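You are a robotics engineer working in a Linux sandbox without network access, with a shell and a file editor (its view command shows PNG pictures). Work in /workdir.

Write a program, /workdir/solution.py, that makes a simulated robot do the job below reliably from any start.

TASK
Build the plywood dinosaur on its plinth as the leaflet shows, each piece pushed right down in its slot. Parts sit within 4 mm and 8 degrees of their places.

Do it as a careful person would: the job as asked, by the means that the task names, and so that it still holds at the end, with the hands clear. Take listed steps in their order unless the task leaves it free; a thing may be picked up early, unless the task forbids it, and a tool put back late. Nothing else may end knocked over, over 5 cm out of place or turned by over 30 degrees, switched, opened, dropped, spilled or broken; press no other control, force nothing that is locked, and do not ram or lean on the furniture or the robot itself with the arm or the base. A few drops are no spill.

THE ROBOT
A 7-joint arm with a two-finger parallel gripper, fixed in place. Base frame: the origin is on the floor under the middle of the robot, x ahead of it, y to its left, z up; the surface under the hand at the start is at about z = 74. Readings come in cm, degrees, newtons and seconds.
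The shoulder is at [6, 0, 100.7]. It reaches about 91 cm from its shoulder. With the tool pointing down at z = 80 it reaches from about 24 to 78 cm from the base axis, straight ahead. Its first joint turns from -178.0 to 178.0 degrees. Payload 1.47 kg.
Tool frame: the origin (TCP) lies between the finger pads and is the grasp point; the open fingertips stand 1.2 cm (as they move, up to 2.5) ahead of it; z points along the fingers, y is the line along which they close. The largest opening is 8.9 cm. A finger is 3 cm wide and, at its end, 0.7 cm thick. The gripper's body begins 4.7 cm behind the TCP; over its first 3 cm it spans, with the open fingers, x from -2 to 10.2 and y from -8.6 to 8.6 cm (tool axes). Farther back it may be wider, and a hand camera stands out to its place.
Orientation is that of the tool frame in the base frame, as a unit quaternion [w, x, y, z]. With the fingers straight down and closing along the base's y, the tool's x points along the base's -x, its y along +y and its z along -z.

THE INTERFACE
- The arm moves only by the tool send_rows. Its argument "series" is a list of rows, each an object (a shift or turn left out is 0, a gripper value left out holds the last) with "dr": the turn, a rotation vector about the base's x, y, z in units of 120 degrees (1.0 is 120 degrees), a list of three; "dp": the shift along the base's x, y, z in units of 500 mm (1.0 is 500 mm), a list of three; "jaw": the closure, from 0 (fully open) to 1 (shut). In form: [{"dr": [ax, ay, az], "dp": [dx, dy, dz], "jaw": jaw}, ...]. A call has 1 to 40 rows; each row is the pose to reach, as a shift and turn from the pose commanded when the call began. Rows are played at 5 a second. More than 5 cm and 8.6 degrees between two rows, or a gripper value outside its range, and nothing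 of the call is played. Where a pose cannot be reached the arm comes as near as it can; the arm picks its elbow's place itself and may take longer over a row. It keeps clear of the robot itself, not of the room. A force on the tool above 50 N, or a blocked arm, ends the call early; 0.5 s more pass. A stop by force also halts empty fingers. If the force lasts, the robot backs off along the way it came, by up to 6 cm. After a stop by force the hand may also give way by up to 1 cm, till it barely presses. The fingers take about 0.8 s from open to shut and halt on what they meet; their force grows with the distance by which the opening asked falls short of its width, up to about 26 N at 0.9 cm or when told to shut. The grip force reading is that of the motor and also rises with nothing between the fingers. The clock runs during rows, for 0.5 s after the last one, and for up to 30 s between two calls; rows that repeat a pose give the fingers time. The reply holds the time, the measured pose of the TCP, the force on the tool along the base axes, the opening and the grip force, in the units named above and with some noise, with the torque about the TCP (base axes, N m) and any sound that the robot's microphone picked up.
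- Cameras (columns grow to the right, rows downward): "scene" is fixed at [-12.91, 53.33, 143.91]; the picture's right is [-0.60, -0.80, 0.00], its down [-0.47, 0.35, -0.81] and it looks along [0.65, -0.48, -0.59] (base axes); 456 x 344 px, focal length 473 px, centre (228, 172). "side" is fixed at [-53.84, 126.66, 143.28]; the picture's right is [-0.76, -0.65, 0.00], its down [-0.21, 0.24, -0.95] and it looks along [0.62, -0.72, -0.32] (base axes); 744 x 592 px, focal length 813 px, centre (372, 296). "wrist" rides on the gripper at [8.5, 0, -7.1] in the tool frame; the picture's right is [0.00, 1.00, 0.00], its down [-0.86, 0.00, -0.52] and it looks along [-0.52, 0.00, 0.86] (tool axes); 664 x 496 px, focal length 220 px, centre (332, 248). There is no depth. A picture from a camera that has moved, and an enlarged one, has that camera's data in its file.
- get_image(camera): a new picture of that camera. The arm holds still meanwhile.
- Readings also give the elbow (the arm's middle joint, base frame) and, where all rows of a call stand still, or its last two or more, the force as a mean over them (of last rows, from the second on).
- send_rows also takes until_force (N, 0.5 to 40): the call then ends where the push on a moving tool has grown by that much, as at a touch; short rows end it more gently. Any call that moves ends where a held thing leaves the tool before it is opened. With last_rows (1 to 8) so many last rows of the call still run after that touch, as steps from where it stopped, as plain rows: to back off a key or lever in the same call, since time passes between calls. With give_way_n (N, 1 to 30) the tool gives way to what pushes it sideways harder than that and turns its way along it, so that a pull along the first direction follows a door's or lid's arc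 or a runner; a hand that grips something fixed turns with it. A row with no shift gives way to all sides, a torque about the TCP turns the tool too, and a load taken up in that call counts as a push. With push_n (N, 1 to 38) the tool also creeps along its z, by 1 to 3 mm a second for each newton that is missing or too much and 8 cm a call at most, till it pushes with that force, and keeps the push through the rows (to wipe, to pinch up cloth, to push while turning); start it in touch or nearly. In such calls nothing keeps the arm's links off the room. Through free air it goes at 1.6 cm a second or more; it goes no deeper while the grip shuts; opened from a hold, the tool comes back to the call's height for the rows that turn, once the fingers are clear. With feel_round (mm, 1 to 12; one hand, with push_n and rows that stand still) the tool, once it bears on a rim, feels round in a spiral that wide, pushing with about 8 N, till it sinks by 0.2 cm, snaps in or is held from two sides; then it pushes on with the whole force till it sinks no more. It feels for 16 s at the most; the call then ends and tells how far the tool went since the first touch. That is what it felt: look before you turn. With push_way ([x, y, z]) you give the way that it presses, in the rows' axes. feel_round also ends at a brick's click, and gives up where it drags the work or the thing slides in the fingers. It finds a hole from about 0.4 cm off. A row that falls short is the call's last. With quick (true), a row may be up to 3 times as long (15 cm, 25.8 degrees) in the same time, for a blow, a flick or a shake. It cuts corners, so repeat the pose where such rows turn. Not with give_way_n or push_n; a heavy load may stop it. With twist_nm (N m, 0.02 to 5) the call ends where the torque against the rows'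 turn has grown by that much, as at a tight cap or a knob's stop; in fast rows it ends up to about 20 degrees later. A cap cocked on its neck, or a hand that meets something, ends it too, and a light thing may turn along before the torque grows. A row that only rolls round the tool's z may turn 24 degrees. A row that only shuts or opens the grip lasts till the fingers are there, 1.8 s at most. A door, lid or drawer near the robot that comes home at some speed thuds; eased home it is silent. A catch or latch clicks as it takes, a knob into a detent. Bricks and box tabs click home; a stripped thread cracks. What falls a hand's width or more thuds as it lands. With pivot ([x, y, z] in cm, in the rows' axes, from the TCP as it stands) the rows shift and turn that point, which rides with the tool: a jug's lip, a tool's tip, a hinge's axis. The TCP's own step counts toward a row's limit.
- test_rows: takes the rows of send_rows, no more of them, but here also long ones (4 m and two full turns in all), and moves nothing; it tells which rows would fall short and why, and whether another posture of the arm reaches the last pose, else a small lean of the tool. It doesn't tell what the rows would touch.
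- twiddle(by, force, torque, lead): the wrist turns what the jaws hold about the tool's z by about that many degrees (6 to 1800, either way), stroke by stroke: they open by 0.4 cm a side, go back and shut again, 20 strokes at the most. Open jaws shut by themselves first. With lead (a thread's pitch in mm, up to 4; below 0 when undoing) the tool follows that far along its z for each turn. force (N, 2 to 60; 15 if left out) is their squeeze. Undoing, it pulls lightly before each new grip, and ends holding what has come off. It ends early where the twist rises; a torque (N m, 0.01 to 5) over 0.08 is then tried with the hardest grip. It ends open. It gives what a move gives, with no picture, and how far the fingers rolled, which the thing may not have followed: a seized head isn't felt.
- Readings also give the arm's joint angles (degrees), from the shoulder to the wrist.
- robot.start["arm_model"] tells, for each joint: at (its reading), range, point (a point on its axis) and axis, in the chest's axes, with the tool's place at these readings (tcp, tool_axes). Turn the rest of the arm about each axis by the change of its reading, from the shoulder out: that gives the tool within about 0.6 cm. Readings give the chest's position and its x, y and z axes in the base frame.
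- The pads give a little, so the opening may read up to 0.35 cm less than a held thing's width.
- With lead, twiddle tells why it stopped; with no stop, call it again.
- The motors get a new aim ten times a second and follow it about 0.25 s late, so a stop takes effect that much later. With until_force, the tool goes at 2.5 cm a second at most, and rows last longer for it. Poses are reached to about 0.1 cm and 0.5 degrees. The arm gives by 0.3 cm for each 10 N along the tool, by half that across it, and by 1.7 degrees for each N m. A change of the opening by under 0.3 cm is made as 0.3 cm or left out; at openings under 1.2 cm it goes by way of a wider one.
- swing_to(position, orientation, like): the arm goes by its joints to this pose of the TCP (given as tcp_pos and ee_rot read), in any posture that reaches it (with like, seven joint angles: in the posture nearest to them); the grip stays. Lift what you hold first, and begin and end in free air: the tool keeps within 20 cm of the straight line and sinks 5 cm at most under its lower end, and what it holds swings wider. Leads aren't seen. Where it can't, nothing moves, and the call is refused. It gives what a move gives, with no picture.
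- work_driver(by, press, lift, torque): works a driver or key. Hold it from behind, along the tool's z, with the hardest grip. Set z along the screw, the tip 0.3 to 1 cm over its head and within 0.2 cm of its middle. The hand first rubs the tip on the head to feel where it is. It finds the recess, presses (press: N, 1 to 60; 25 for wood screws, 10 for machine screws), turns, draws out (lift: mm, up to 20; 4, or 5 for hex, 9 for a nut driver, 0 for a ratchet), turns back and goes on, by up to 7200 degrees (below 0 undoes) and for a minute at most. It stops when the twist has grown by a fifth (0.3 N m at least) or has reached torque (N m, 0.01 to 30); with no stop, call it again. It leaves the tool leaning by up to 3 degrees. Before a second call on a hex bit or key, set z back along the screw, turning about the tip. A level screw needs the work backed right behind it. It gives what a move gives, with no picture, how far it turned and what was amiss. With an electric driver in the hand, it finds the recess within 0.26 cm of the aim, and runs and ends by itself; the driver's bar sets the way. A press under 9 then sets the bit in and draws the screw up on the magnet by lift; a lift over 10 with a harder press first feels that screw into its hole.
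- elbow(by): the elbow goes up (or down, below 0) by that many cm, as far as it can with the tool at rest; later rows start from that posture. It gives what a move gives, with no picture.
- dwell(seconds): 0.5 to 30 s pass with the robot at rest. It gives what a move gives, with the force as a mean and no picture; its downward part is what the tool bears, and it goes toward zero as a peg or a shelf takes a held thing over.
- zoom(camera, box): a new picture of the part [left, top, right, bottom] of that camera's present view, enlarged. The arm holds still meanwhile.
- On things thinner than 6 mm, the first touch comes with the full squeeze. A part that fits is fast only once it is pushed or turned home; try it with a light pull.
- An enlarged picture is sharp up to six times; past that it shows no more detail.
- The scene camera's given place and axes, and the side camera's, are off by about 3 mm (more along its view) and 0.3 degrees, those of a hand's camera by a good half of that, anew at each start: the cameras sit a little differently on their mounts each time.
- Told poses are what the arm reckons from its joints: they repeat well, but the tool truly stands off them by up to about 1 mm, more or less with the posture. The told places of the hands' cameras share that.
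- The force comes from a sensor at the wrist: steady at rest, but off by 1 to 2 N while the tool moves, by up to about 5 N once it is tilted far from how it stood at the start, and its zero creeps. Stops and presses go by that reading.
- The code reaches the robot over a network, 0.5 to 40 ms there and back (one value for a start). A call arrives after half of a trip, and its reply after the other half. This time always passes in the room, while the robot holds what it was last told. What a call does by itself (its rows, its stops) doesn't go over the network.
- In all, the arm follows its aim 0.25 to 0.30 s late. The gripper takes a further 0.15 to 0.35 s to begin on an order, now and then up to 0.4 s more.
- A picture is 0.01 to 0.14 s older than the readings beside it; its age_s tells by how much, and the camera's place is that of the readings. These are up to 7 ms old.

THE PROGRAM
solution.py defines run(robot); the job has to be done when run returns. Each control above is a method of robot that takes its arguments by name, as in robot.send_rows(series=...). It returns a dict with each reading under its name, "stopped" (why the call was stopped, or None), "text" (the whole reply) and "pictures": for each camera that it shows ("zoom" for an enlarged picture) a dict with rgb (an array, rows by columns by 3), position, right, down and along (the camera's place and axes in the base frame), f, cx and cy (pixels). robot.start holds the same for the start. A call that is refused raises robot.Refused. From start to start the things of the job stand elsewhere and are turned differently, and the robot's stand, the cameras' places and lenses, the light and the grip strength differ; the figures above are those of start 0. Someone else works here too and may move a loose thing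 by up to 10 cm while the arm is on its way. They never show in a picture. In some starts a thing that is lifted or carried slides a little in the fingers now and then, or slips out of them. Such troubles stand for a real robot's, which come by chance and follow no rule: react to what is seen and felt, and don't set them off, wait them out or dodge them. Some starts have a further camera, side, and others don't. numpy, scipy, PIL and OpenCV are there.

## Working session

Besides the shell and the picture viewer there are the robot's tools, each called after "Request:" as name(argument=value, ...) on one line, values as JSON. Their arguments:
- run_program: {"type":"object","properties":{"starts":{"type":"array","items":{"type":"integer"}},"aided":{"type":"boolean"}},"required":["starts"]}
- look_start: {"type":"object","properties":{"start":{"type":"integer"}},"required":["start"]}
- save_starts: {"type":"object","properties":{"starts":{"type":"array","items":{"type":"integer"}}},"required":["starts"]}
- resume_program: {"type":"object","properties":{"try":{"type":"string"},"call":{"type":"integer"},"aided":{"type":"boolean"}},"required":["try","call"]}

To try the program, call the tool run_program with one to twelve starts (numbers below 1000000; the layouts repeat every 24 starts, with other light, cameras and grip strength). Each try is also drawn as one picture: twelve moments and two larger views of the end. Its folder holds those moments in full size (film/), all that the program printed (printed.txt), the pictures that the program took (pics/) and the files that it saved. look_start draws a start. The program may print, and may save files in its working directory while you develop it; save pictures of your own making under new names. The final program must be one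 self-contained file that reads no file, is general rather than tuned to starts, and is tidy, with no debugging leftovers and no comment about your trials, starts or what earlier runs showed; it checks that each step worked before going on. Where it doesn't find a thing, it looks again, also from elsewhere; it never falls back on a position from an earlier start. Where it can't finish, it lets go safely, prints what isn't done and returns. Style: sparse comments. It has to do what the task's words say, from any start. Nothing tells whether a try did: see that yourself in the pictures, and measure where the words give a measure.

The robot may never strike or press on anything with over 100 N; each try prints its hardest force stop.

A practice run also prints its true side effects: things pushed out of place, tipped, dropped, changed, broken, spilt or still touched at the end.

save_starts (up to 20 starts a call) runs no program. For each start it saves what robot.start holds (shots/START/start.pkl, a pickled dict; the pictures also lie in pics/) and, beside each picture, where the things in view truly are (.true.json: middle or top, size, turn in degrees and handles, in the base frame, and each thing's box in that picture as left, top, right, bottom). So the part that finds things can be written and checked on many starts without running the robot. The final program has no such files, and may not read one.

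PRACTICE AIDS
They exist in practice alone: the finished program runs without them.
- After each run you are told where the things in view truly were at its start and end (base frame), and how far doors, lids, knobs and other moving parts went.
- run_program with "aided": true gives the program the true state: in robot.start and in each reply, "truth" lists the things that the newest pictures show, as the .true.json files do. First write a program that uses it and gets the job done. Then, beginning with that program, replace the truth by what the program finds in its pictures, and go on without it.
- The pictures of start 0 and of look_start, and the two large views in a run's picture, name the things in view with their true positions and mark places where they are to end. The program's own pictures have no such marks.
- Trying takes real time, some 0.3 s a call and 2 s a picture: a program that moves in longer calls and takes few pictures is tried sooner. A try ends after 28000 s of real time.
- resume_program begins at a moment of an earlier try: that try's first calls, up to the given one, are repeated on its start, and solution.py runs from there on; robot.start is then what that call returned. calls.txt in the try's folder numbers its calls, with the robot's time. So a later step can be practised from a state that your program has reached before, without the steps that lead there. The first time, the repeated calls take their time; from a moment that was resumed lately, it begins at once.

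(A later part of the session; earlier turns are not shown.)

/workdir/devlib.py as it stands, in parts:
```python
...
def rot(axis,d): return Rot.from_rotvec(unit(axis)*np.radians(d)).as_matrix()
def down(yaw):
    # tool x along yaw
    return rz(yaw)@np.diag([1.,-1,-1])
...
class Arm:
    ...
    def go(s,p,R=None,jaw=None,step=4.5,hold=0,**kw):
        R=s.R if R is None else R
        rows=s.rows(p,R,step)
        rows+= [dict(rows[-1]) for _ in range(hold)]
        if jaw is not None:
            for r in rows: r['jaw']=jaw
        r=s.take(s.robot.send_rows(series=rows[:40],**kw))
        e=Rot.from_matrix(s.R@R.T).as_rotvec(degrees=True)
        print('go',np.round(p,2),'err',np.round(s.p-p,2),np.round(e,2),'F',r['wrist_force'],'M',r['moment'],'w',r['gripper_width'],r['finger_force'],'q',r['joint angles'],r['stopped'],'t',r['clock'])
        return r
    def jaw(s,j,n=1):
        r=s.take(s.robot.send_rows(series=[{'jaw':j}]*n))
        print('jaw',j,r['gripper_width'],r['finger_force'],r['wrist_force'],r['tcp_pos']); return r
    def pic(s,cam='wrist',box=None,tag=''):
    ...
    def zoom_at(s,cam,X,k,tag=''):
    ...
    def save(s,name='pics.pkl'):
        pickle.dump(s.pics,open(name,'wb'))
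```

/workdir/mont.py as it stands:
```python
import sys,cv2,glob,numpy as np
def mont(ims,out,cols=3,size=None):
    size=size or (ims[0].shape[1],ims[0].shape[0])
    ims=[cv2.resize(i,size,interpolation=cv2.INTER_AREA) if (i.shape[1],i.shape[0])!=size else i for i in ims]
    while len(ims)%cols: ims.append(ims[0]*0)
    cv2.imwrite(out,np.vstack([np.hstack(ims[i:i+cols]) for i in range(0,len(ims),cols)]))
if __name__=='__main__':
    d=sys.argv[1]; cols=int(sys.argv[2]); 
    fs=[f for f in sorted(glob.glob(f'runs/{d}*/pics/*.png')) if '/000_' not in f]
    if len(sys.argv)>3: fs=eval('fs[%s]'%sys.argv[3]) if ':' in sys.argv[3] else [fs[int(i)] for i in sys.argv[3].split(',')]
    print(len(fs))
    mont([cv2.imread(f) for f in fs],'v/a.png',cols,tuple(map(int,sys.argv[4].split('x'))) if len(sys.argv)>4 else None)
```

View /workdir/v/b.png

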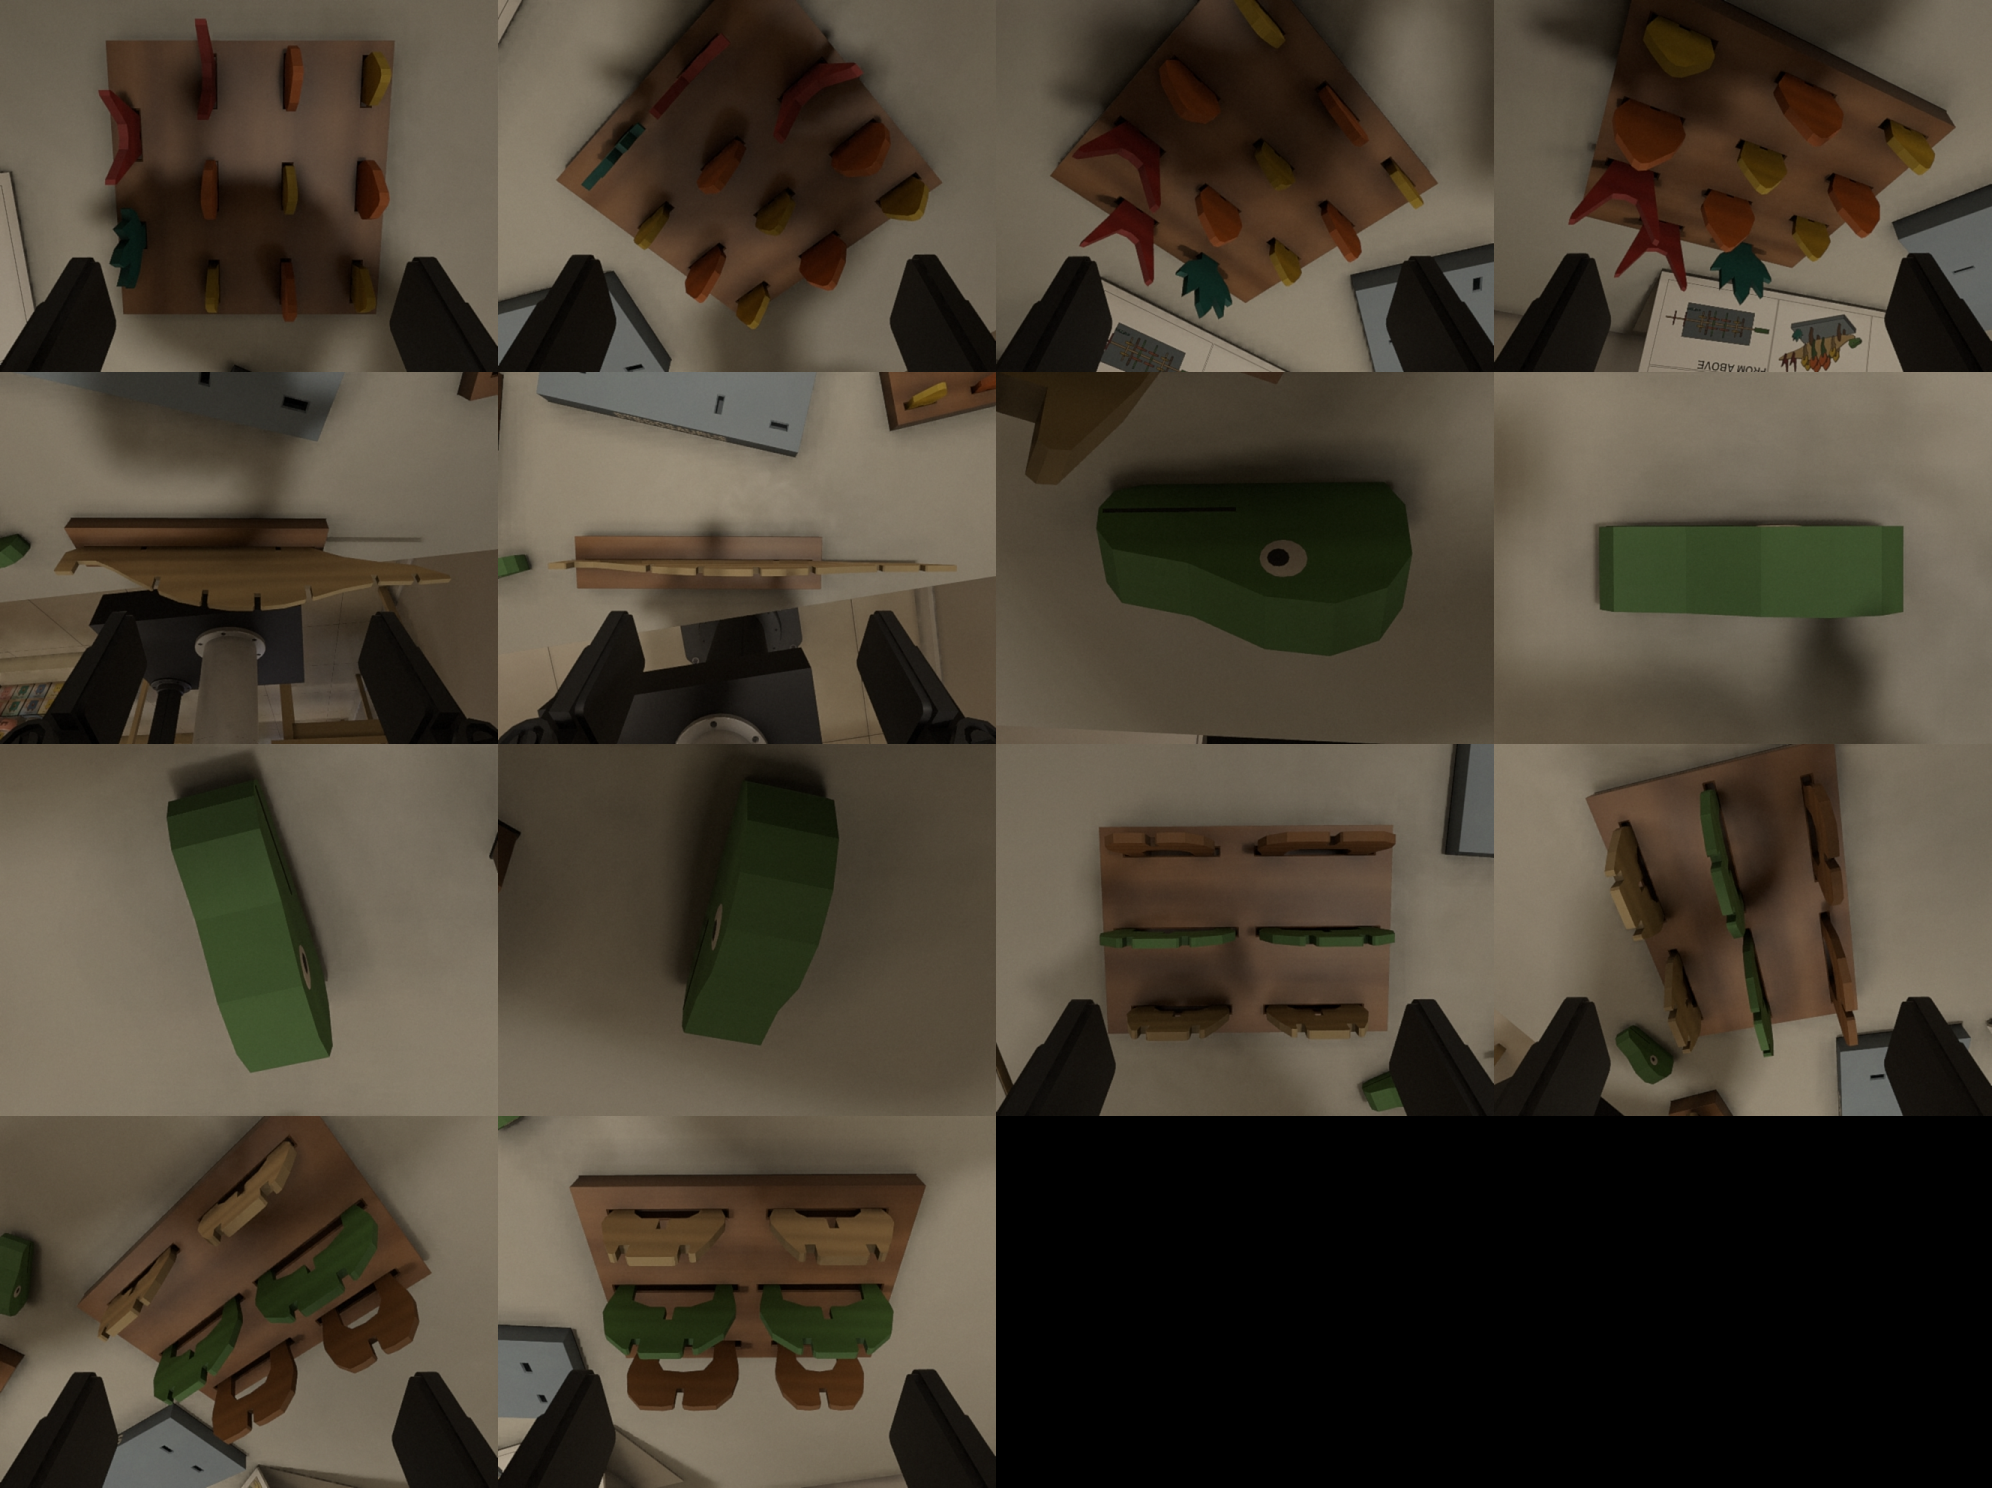

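View /workdir/v/a.png

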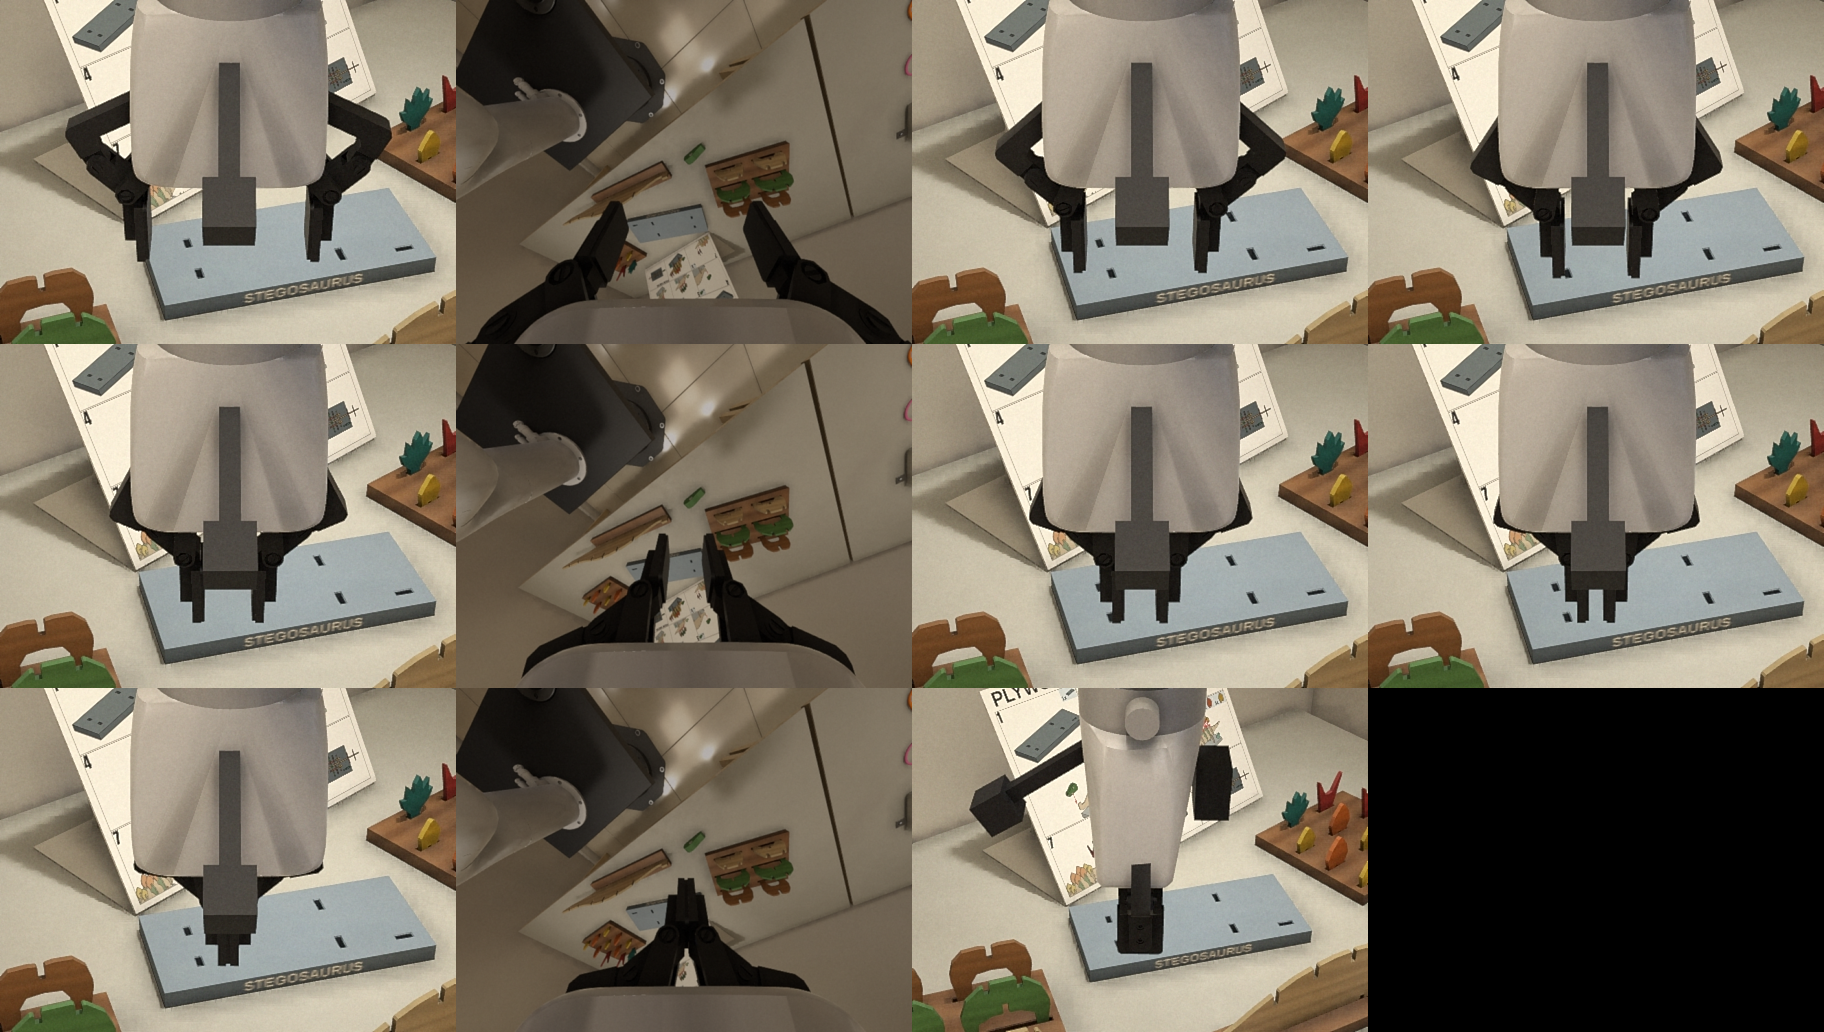

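```bash
cd /workdir; sed -i "s/        print('go',/        log('go',/; s/        print('jaw',/        log('jaw',/" devlib.py; cat >> devlib.py <<'EOF'
def log(*a):
    with open('log.txt','a') as f: print(*a,file=f)
EOF
cat > main.py <<'EOF'
def run(robot):
    a=Arm(robot)
    c=robot.start['pictures']['scene']
    al=c['along']; 
    def show(name,xy,yaw,top,ov,h,k,jaw=0.72):
        R=down(yaw); G=np.array([xy[0],xy[1],top+2.5-ov])
        a.go([G[0],G[1],100],R,jaw=jaw); a.go(G+[0,0,4],R,hold=1); a.go(G,R,step=1.5,until_force=8)
        G=a.p.copy()
        a.jaw(1,2)
        a.go(G+[0,0,3],R,step=0.5); a.go([G[0],G[1],104],R); a.zoom_at('wrist',a.p+[0,0,-4],2,name+'_hand')
        Rs=np.array([c['right'],np.cross(c['down'],c['right']),c['down']]).T
        if np.dot(Rs[:,0],R[:,0])<0 and name!='x': pass
        P=c['position']+al*48
        a.go([30,10,112],down(-60))
        offs=[0] if name!='bone' else [-15,-5,5,15]
        for o in offs:
            a.go(P-Rs[:,2]*(2.5-ov+h/2)+Rs[:,0]*o*0.5,Rs)
            a.zoom_at('scene',a.p+Rs[:,2]*(2.5-ov+h/2)-Rs[:,0]*o,k,name)
        if name=='head':
            a.go(a.p,rot(c['right'],-50)@Rs); a.zoom_at('scene',a.p+a.R[:,2]*4,5,'headb')
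            a.go(a.p,rot(c['right'],-75)@Rs); a.zoom_at('scene',a.p+a.R[:,2]*4,5,'headb')
        a.go([30,10,112],down(-60))
        a.go([G[0],G[1],104],R); a.go(G+[0,0,3],R,hold=1);a.go(G+[0,0,3],R,hold=1); a.go(G,R,step=1,until_force=8)
        a.jaw(jaw,2); a.go([G[0],G[1],100],R)
    u=np.array([np.cos(np.radians(-86)),np.sin(np.radians(-86))]); v=np.array([-u[1],u[0]])
    o=np.array([44.9,-28.6])
    show('yellow',o,-86,79.4,1.0,4.5,6)
    show('orange',o+7.5*u,-86,80.5,1.0,5.6,6)
    show('fern',o+16.5*v,-86,81.5,1.5,7,5)
    show('spike',o+11*v+15*u,-86,80,1.5,7,4)
    show('small',[43.5,27.2],-108,81.8,1.0,7,4.5)
    show('large',[49.6,25.0],-108,83.2,1.0,8.4,3.8)
    show('wide',[55.9,23.3],-108,82.9,1.0,8.1,3.8)
    show('narrow',[59.4,34.3],-108,82.9,1.0,8.1,3.8)
    show('head',[34.3,21.7],-84,77.4,1.2,3.4,5.5,0.55)
    show('bone',[30.5+0.156*3,-7.4+0.99*3],-99,83.9,1.8,9,3.2)
    a.save()
EOF
cat devlib.py main.py > solution.py
```

```text
(no output)
```

Request:
run_program(starts=[0], aided=true)

```text
start 0: the program ran to its end; ended at 298 s after 180 calls; force stops 0; side effects: none; picture: runs/006_start0/film.png
truly, at the start (base frame, cm): dinosaur plinth middle [53.1, -3.6, 75.0], turned -111.0 degrees; narrow leg piece middle [59.4, 34.3, 78.8], turned -108.0 degrees; wide leg piece middle [55.9, 23.3, 78.8], turned -108.0 degrees; backbone piece middle [30.5, -7.4, 79.4], turned -99.0 degrees; head piece middle [34.3, 21.7, 75.7], turned -84.0 degrees; small rib piece middle [46.8, 37.7, 78.3], turned -108.0 degrees; yellow back plate middle [44.9, -28.6, 77.1], turned -86.0 degrees; yellow back plate middle [50.9, -35.7, 77.1], turned -86.0 degrees; large rib piece middle [53.1, 36.0, 79.0], turned -108.0 degrees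; orange back plate middle [45.4, -36.1, 77.7], turned -86.0 degrees; orange back plate middle [50.4, -28.2, 77.7], turned -86.0 degrees; large rib piece middle [49.6, 25.0, 79.0], turned -108.0 degrees; orange back plate middle [51.4, -43.2, 77.7], turned -86.0 degrees; orange back plate middle [56.4, -35.3, 77.7], turned -86.0 degrees; small rib piece middle [43.5, 27.2, 78.3], turned -108.0 degrees; yellow back plate middle [46.0, -43.6, 77.1], turned -86.0 degrees
truly, at the end (base frame, cm): dinosaur plinth middle [53.1, -3.6, 75.0], turned -111.0 degrees; narrow leg piece middle [59.4, 34.3, 78.8], turned -108.0 degrees; wide leg piece middle [55.9, 23.3, 78.8], turned -108.0 degrees; backbone piece middle [30.5, -7.4, 79.4], turned -99.0 degrees; head piece middle [34.3, 21.8, 75.7], turned -84.0 degrees; small rib piece middle [46.8, 37.7, 78.3], turned -108.0 degrees; yellow back plate middle [44.9, -28.6, 77.1], turned -86.0 degrees; yellow back plate middle [50.9, -35.7, 77.1], turned -86.0 degrees; large rib piece middle [53.1, 36.0, 79.0], turned -108.0 degrees; orange back plate middle [45.4, -36.1, 77.7], turned -86.0 degrees; orange back plate middle [50.4, -28.2, 77.7], turned -86.0 degrees; large rib piece middle [49.6, 25.0, 79.0], turned -108.0 degrees; orange back plate middle [51.4, -43.2, 77.7], turned -86.0 degrees; orange back plate middle [56.4, -35.3, 77.7], turned -86.0 degrees; small rib piece middle [43.5, 27.1, 78.3], turned -108.0 degrees; yellow back plate middle [46.0, -43.6, 77.1], turned -86.0 degrees
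```

```bash
cd /workdir; cut -c1-175 runs/006_start0/log.txt | sed -n '1,14p'; grep -c . runs/006_start0/log.txt; grep -v None runs/006_start0/log.txt | cut -c1-250; python3 -c "
import pickle,cv2
from mont import mont
P=pickle.load(open('runs/006_start0/pics.pkl','rb'))
mont([p['rgb'][:,:,::-1] for p in P if p['cam']=='scene'],'v/a.png',4)
mont([p['rgb'][:,:,::-1] for p in P if p['cam']!='scene'],'v/b.png',5,(398,298))
"
```

```text
go [ 44.9 -28.6 100. ] err [-0.04 -0.03 -0.01] [ 0.07  0.25 -0.03] F [-0.1, -0.3, 0.5] M [0.04, -0.02, 0.0] w 2.49 0.1 q [-37.2, 1.6, 0.8, 109.6, -0.1, 69.1, 49.8] None t 3.0
go [ 44.9 -28.6  84.9] err [0.06 0.05 0.01] [-0.16 -0.01 -0.11] F [0.0, -0.3, 0.1] M [0.05, 0.0, 0.0] w 2.49 0.0 q [-36.2, 11.5, 0.0, 123.6, -0.1, 44.8, 50.0] None t 4.5
go [ 44.9 -28.6  80.9] err [ 0.02  0.01 -0.03] [-0.16 -0.01 -0.11] F [0.2, -0.4, 0.6] M [0.06, 0.02, 0.0] w 2.49 0.2 q [-36.0, 16.1, -0.3, 125.1, 0.0, 38.7, 49.9] None t 6.7
jaw 1 0.59 25.8 [-0.2, -0.2, -0.1] [44.84, -28.64, 80.88]
go [ 44.92 -28.59  83.87] err [-0.02  0.03  0.04] [ 0.17 -0.16  0.13] F [0.2, 0.0, -0.3] M [0.0, 0.03, -0.01] w 0.59 25.7 q [-35.9, 12.6, -0.4, 124.1, 0.4, 43.3, 49.2] None t 
go [ 44.92 -28.59 104.  ] err [ 0.01 -0.01 -0.09] [-0.33  0.15  0.13] F [-0.2, -0.1, -0.3] M [0.02, -0.03, -0.01] w 0.59 25.8 q [-34.7, 0.7, -1.5, 104.2, -0.3, 75.1, 49.8] Non
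go [ 30  10 112] err [ 0.1  -0.06  0.06] [ 0.11  0.2  -0.51] F [0.2, 0.0, -0.1] M [0.01, 0.03, 0.0] w 0.59 25.6 q [-16.9, -45.7, 22.0, 125.2, 15.9, 98.2, 61.7] None t 14.7
go [ 19.96  28.93 118.57] err [0.02 0.03 0.08] [-0.15 -0.11  0.21] F [0.0, 0.3, -0.1] M [-0.03, 0.02, 0.01] w 0.59 26.1 q [-20.8, -35.7, 34.2, 109.0, 51.1, 122.7, 150.5] None 
go [ 30  10 112] err [-0.03  0.06 -0.06] [0.   0.   0.25] F [0.0, 0.0, 0.1] M [0.0, 0.01, 0.0] w 0.59 26.0 q [-6.1, -43.6, 16.7, 126.1, 11.5, 96.2, 67.1] None t 20.7
go [ 44.92 -28.59 104.  ] err [-0.02 -0.01  0.02] [-0.01  0.16 -0.11] F [0.0, 0.0, -0.1] M [-0.01, -0.01, 0.0] w 0.59 25.5 q [-25.3, 0.7, -11.1, 104.1, 0.1, 75.3, 49.7] None t
go [ 44.92 -28.59  83.87] err [-0.03 -0.07  0.03] [-0.01  0.16 -0.11] F [0.0, 0.1, -0.1] M [-0.01, 0.01, 0.0] w 0.59 25.6 q [-25.4, 12.9, -11.2, 123.8, 3.6, 43.6, 47.1] None t
go [ 44.92 -28.59  83.87] err [ 0.06  0.01 -0.04] [ 0.1  -0.4  -0.03] F [0.2, 0.0, -0.6] M [-0.01, 0.04, -0.01] w 0.59 26.1 q [-25.5, 12.9, -11.1, 124.2, 4.0, 42.9, 46.8] None
go [ 44.92 -28.59  80.87] err [-0.03 -0.03  0.65] [ 0.01 -0.16 -0.03] F [0.0, -0.2, -0.1] M [0.01, -0.01, -0.01] w 0.59 25.7 q [-25.6, 15.5, -10.9, 125.0, 4.8, 39.7, 46.1] sto
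jaw 0.72 2.49 0.0 [0.2, 0.0, 0.0] [44.88, -28.62, 81.53]
155
jaw 1 0.59 25.8 [-0.2, -0.2, -0.1] [44.84, -28.64, 80.88]
go [ 44.92 -28.59  80.87] err [-0.03 -0.03  0.65] [ 0.01 -0.16 -0.03] F [0.0, -0.2, -0.1] M [0.01, -0.01, -0.01] w 0.59 25.7 q [-25.6, 15.5, -10.9, 125.0, 4.8, 39.7, 46.1] stopped in row 3: the force on the tool changed by as much as was asked; the c
jaw 0.72 2.49 0.0 [0.2, 0.0, 0.0] [44.88, -28.62, 81.53]
jaw 1 0.59 25.5 [0.1, -0.1, 0.0] [45.39, -36.1, 82.1]
jaw 0.72 2.49 0.2 [0.0, 0.1, -0.3] [45.37, -36.11, 82.08]
jaw 1 0.0 20.9 [0.0, 0.0, 0.0] [61.38, -27.45, 82.49]
jaw 0.72 2.49 0.1 [0.1, 0.1, -0.1] [61.37, -27.38, 82.42]
jaw 1 0.59 25.6 [0.1, -0.1, -0.2] [56.96, -42.79, 80.95]
jaw 0.72 2.49 0.0 [0.2, 0.0, 0.1] [56.94, -42.77, 80.86]
jaw 1 0.59 25.9 [0.6, 0.0, 0.0] [43.5, 27.25, 83.26]
jaw 0.72 2.49 0.1 [0.3, -0.1, -0.2] [43.42, 27.22, 83.32]
jaw 1 0.59 25.6 [0.3, -0.1, 0.1] [49.62, 24.99, 84.72]
jaw 0.72 2.49 0.1 [0.3, 0.0, 0.1] [49.6, 24.97, 84.7]
jaw 1 0.59 25.5 [0.4, 0.1, 0.0] [55.91, 23.25, 84.37]
jaw 0.72 2.49 0.1 [0.3, 0.2, 0.4] [55.94, 23.22, 84.41]
jaw 1 0.59 25.7 [0.5, -0.4, 0.3] [59.43, 34.32, 84.45]
jaw 0.72 2.49 0.0 [0.6, 0.0, 0.0] [59.44, 34.37, 84.48]
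jaw 1 1.87 26.3 [0.6, -0.2, 0.0] [34.3, 21.65, 78.7]
jaw 0.55 3.96 0.1 [0.7, -0.4, 0.1] [34.31, 21.72, 78.6]
jaw 1 0.59 25.2 [0.4, -0.3, 0.0] [30.99, -4.44, 84.64]
jaw 0.72 2.49 0.1 [0.6, -0.3, 0.0] [30.97, -4.44, 84.75]
```

View /workdir/v/a.png

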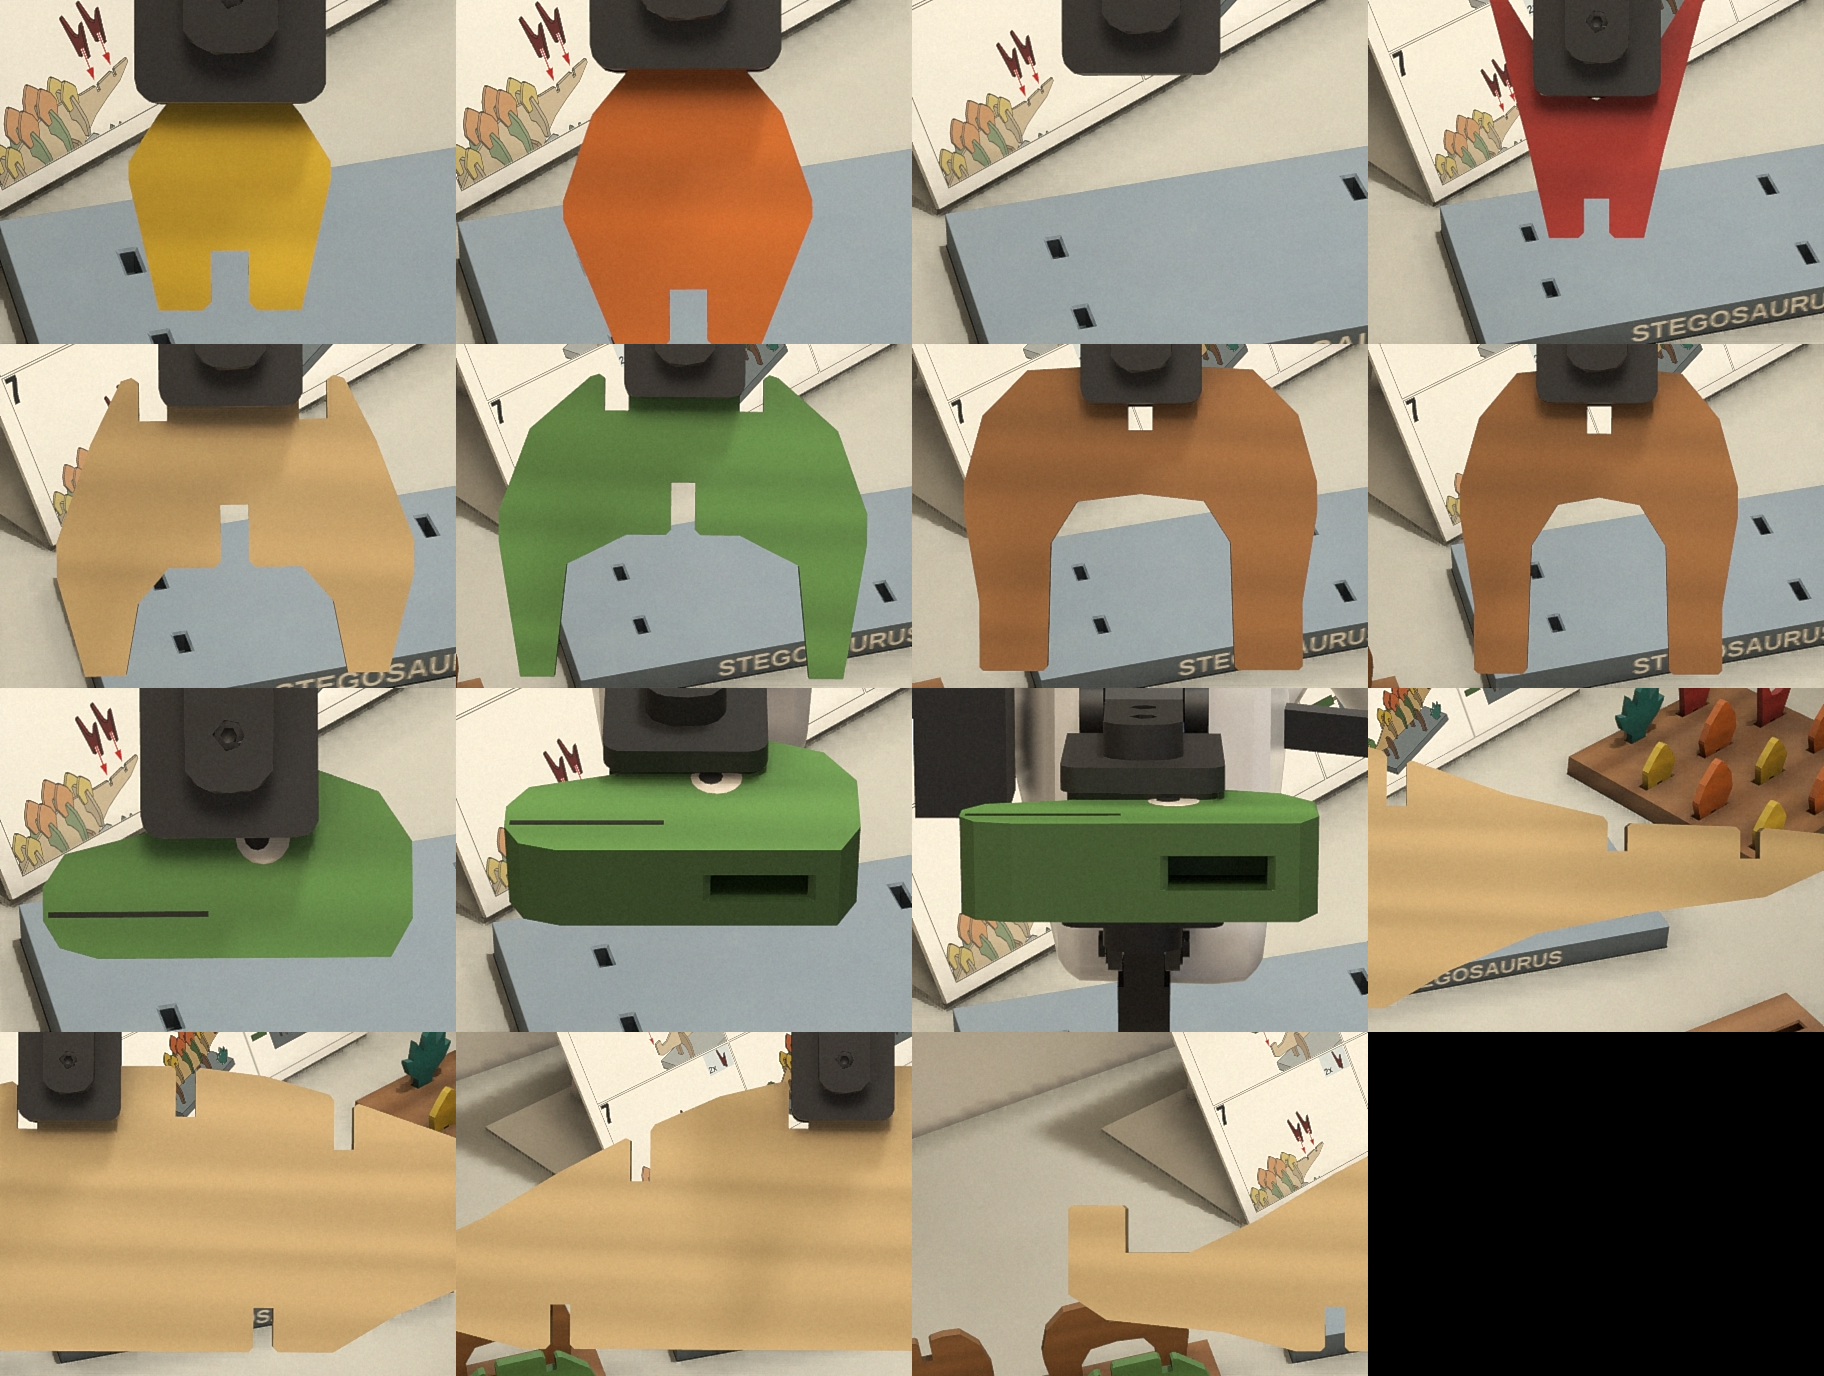

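View /workdir/v/b.png

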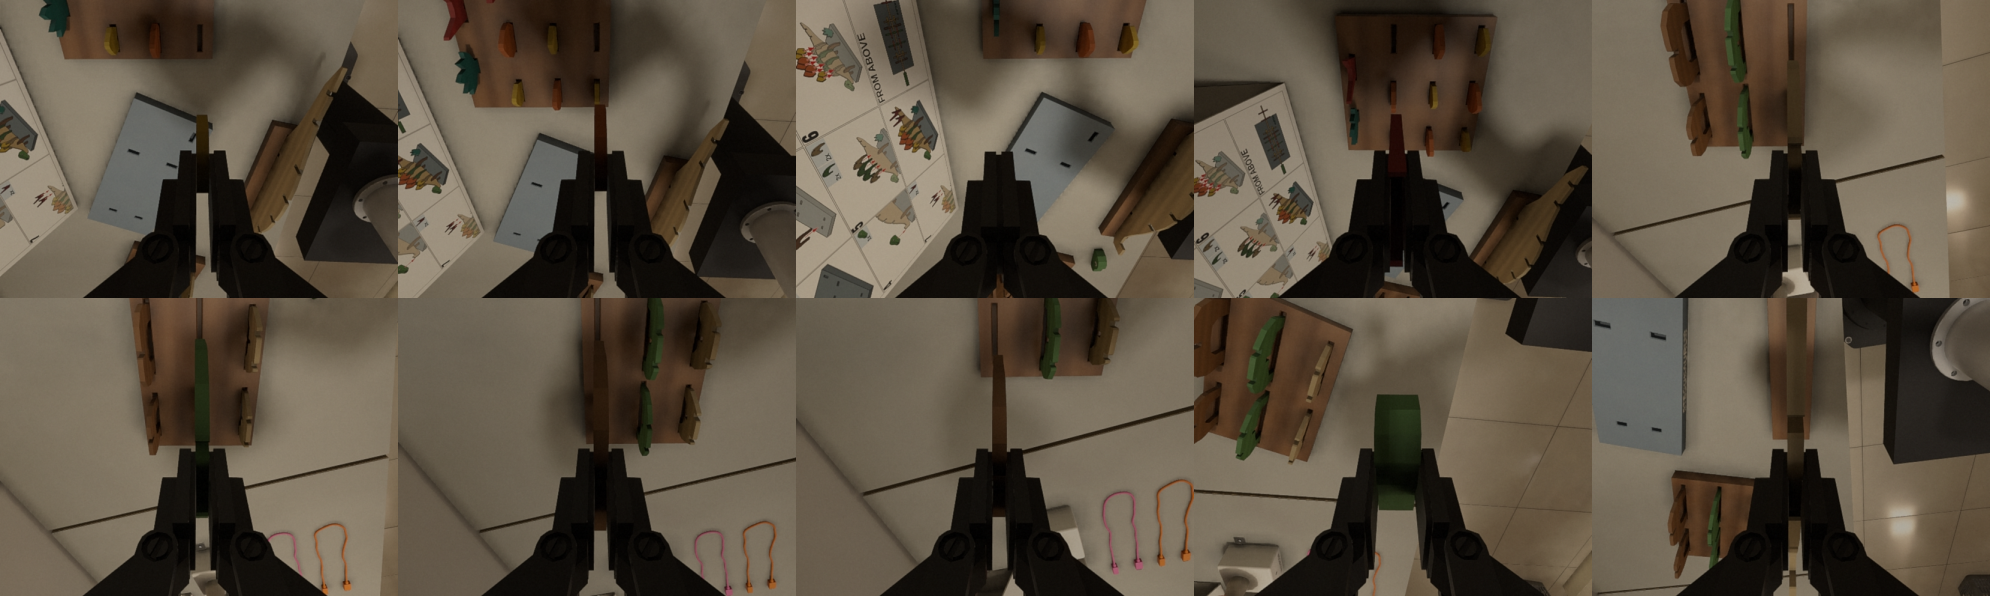

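```bash
cd /workdir; cat > rect.py <<'EOF'
import pickle,cv2,numpy as np
P=[p for p in pickle.load(open('runs/006_start0/pics.pkl','rb')) if p['cam']=='scene']
np.set_printoptions(precision=2,suppress=True,linewidth=200)
S=100
for i,p in enumerate(P):
    if p['tag'] in('fern','headb'): continue
    Rc=np.array([p['right'],p['down'],p['along']])
    side=np.sign((p['position']-p['tcp'])@p['R'][:,1]); t=0.3 if p['tag']!='head' else 0.95
    xr=(-25,25) if p['tag']=='bone' else (-6,6)
    xs=np.arange(xr[0],xr[1],1/S); zs=np.arange(-1,11,1/S)
    X=p['tcp']+xs[None,:,None]*p['R'][:,0]+zs[:,None,None]*p['R'][:,2]+side*t*p['R'][:,1]
    v=(X-p['position'])@Rc.T
    u=(p['f']*v[...,0]/v[...,2]+p['cx']-.5).astype('f4'); w=(p['f']*v[...,1]/v[...,2]+p['cy']-.5).astype('f4')
    im=cv2.remap(p['rgb'],u,w,cv2.INTER_CUBIC)
    f=cv2.GaussianBlur(im,(0,0),1.5).astype(float)
    seed={'bone':[(-14,4.5),(-5,5),(5,5),(15,8)][(i-11)%4],'head':(0,3.5),'spike':(0,4),'yellow':(0,3.5),'orange':(0,3.5)}.get(p['tag'],(1,3.8))
    sx,sy=int((seed[0]-xr[0])*S),int((seed[1]+1)*S)
    c=f[sy,sx]; ch=f/(f.sum(2,keepdims=True)+1); d=np.linalg.norm(ch-c/c.sum(),axis=2)
    thr={'small':.045,'bone':.045,'yellow':.12,'orange':.14,'spike':.14,'large':.08,'head':.08}.get(p['tag'],.09)
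    m=((d<thr)&(f.sum(2)>c.sum()*.5)).astype('u1')
    m=cv2.morphologyEx(m,cv2.MORPH_OPEN,np.ones((5,5),'u1'))
    n,l=cv2.connectedComponents(m); m=(l==l[sy,sx]).astype('u1')
    cs=max(cv2.findContours(m,cv2.RETR_EXTERNAL,cv2.CHAIN_APPROX_NONE)[0],key=len)
    a=cv2.approxPolyDP(cs,3.5,True)[:,0]/S+[xr[0],-1]
    print(p['tag'],' '.join('(%.2f,%.2f)'%tuple(q) for q in a))
    cv2.imwrite(f'v/r{i}.png',im[:,:,::-1])
EOF
python3 rect.py
```

```text
yellow (-1.18,2.82) (-1.45,3.16) (-1.67,3.57) (-1.67,3.90) (-1.17,6.05) (-0.43,6.05) (-0.32,5.93) (-0.31,5.09) (0.31,5.06) (0.35,5.09) (0.37,5.96) (0.49,6.06) (1.19,6.06) (1.71,3.71) (1.69,3.55) (1.23,2.84) (1.14,2.90) (-0.69,2.87) (-1.02,2.79) (-1.09,2.85)
orange (-1.12,2.83) (-1.56,3.36) (-2.05,4.81) (-2.03,5.13) (-1.21,7.18) (-0.32,7.19) (-0.28,7.11) (-0.29,6.32) (-0.25,6.27) (0.13,6.26) (0.38,6.31) (0.38,7.12) (0.43,7.20) (1.27,7.20) (2.13,5.07) (2.11,4.72) (1.63,3.33) (1.23,2.86) (1.02,2.91) (0.25,2.87) (-0.93,2.89) (-1.02,2.81)
spike (-2.66,0.16) (-2.25,1.72) (-2.27,2.02) (-2.40,2.00) (-2.33,2.20) (-2.23,2.14) (-2.08,2.36) (-2.06,2.50) (-2.14,2.54) (-2.14,2.60) (-2.06,2.58) (-1.99,2.70) (-1.18,6.12) (-0.44,6.13) (-0.33,6.00) (-0.33,5.19) (-0.29,5.15) (0.31,5.15) (0.35,5.19) (0.36,6.03) (0.47,6.14) (1.18,6.14) (1.72,3.82) (2.68,0.16) (2.24,0.16) (2.11,0.40) (2.02,0.46) (2.00,0.58) (1.65,1.14) (1.64,2.24) (1.45,2.54) (1.49,2.60) (1.43,2.62) (1.44,2.72) (1.30,2.85) (0.90,2.92) (-0.91,2.89) (-1.34,2.81) (-1.60,2.20) (-1.61,1.20) (-2.24,0.16)
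small (2.56,1.95) (2.33,1.89) (2.20,1.99) (2.19,2.80) (2.15,2.85) (1.59,2.86) (1.55,2.63) (1.48,2.62) (1.48,2.67) (1.38,2.72) (1.38,2.79) (1.19,2.89) (0.40,2.94) (-0.92,2.89) (-1.25,2.82) (-1.40,2.88) (-2.00,2.88) (-2.04,2.02) (-2.23,1.92) (-2.49,2.07) (-2.49,2.16) (-2.61,2.40) (-2.67,2.42) (-2.69,2.57) (-3.13,3.49) (-3.19,3.52) (-3.36,3.47) (-3.43,3.90) (-3.61,3.84) (-3.69,3.87) (-3.70,4.25) (-3.51,4.50) (-3.70,4.52) (-3.83,4.45) (-3.92,4.49) (-3.90,4.83) (-3.76,4.92) (-3.79,4.70) (-3.72,4.65) (-3.67,4.91) (-3.91,5.62) (-3.89,6.44) (-3.25,8.59) (-2.37,8.51) (-2.08,6.94) (-1.41,6.15) (-0.36,6.13) (-0.24,6.01) (-0.24,4.79) (-0.16,4.73) (0.39,4.73) (0.43,4.77) (0.44,5.98) (0.56,6.11) (1.61,6.12) (2.28,6.86) (2.59,8.50) (2.88,8.54) (3.51,8.51) (4.08,6.34) (4.09,5.56) (3.29,3.36) (2.75,2.30) (2.68,2.06)
large (-4.08,3.41) (-4.90,5.56) (-4.92,5.94) (-4.88,6.49) (-4.29,9.97) (-3.45,9.98) (-3.39,9.93) (-3.08,6.98) (-1.51,6.19) (-0.46,6.18) (-0.34,6.05) (-0.32,4.83) (0.28,4.80) (0.33,4.84) (0.33,6.04) (0.44,6.17) (1.51,6.20) (3.06,7.00) (3.35,9.96) (3.40,10.01) (4.26,10.00) (4.34,9.56) (4.42,9.42) (4.48,8.70) (4.87,6.50) (4.88,5.61) (4.10,3.44) (3.10,2.50) (2.99,2.46) (2.53,2.05) (2.27,1.97) (2.13,2.11) (2.13,2.88) (2.08,2.94) (1.51,2.93) (1.43,2.81) (1.22,2.89) (0.91,2.91) (-1.02,2.89) (-1.33,2.82) (-1.34,2.68) (-1.43,2.75) (-1.48,2.92) (-2.05,2.92) (-2.11,2.88) (-2.10,2.07) (-2.22,1.96) (-2.51,2.04)
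wide (-4.17,2.87) (-4.71,4.68) (-4.65,5.92) (-4.55,6.20) (-4.29,7.75) (-4.28,9.54) (-4.21,9.62) (-3.14,9.64) (-2.96,9.69) (-2.60,9.63) (-2.53,9.56) (-2.48,9.40) (-2.38,6.22) (-1.66,5.15) (-0.07,4.95) (1.69,5.15) (2.38,6.21) (2.48,9.54) (2.52,9.62) (4.19,9.64) (4.27,9.56) (4.31,9.35) (4.27,7.90) (4.61,6.05) (4.68,5.42) (4.68,4.65) (4.19,2.88) (3.55,2.19) (3.00,1.69) (1.68,1.62) (1.63,2.24) (1.56,2.40) (1.41,2.55) (1.36,2.75) (1.24,2.79) (1.18,2.90) (0.41,2.89) (0.35,2.94) (0.31,3.29) (-0.31,3.28) (-0.38,2.90) (-0.71,2.91) (-1.23,2.83) (-1.22,2.73) (-1.33,2.70) (-1.36,2.52) (-1.43,2.52) (-1.55,2.31) (-1.60,1.62) (-2.98,1.68)
narrow (2.29,1.79) (1.65,1.73) (1.64,2.18) (1.57,2.37) (1.47,2.47) (1.47,2.64) (1.15,2.84) (0.88,2.80) (0.88,2.89) (0.85,2.82) (0.77,2.88) (0.52,2.84) (0.44,2.93) (0.40,3.38) (-0.22,3.37) (-0.25,2.91) (-0.40,2.79) (-0.71,2.87) (-0.75,2.76) (-0.89,2.85) (-1.12,2.79) (-1.13,2.74) (-1.24,2.76) (-1.22,2.69) (-1.34,2.56) (-1.44,2.57) (-1.42,2.46) (-1.55,2.29) (-1.59,1.74) (-2.10,1.78) (-3.08,2.95) (-3.49,4.42) (-3.54,4.48) (-3.69,4.49) (-3.71,4.82) (-3.60,5.03) (-3.63,5.56) (-3.53,5.89) (-3.52,6.17) (-3.20,7.87) (-3.25,8.79) (-3.20,9.64) (-3.02,9.77) (-2.72,9.77) (-2.64,9.73) (-1.95,9.74) (-1.86,9.67) (-1.81,9.48) (-1.71,6.33) (-1.01,5.25) (0.08,5.04) (1.18,5.24) (1.88,6.32) (1.98,9.70) (2.11,9.75) (3.27,9.74) (3.36,9.66) (3.40,9.45) (3.36,7.97) (3.77,5.58) (3.78,4.78) (3.29,2.98) (2.91,2.46) (2.80,2.40)
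head (3.30,2.67) (2.71,1.79) (1.63,1.42) (1.62,2.30) (1.50,2.50) (1.50,2.66) (1.35,2.84) (1.24,2.81) (1.13,2.90) (1.03,2.87) (0.83,3.05) (0.61,3.10) (0.41,3.05) (0.20,2.86) (0.08,2.91) (0.07,2.86) (-0.71,2.90) (-0.91,2.84) (-1.13,2.85) (-1.40,2.77) (-1.49,2.52) (-2.97,2.90) (-3.39,3.46) (-3.36,4.09) (-3.07,4.57) (-2.40,4.77) (2.90,4.77) (3.31,4.08)
bone (-25.00,-1.00) (-25.00,10.99) (24.99,10.99) (24.99,-1.00)
bone (-25.00,-1.00) (-25.00,10.99) (24.99,10.99) (24.99,-1.00)
bone (-25.00,-1.00) (-25.00,10.99) (24.99,10.99) (24.99,-1.00)
bone (-25.00,-1.00) (-25.00,10.99) (24.99,10.99) (24.99,-1.00)/workdir/rect.py:18: RuntimeWarning: invalid value encountered in divide
  c=f[sy,sx]; ch=f/(f.sum(2,keepdims=True)+1); d=np.linalg.norm(ch-c/c.sum(),axis=2)
```

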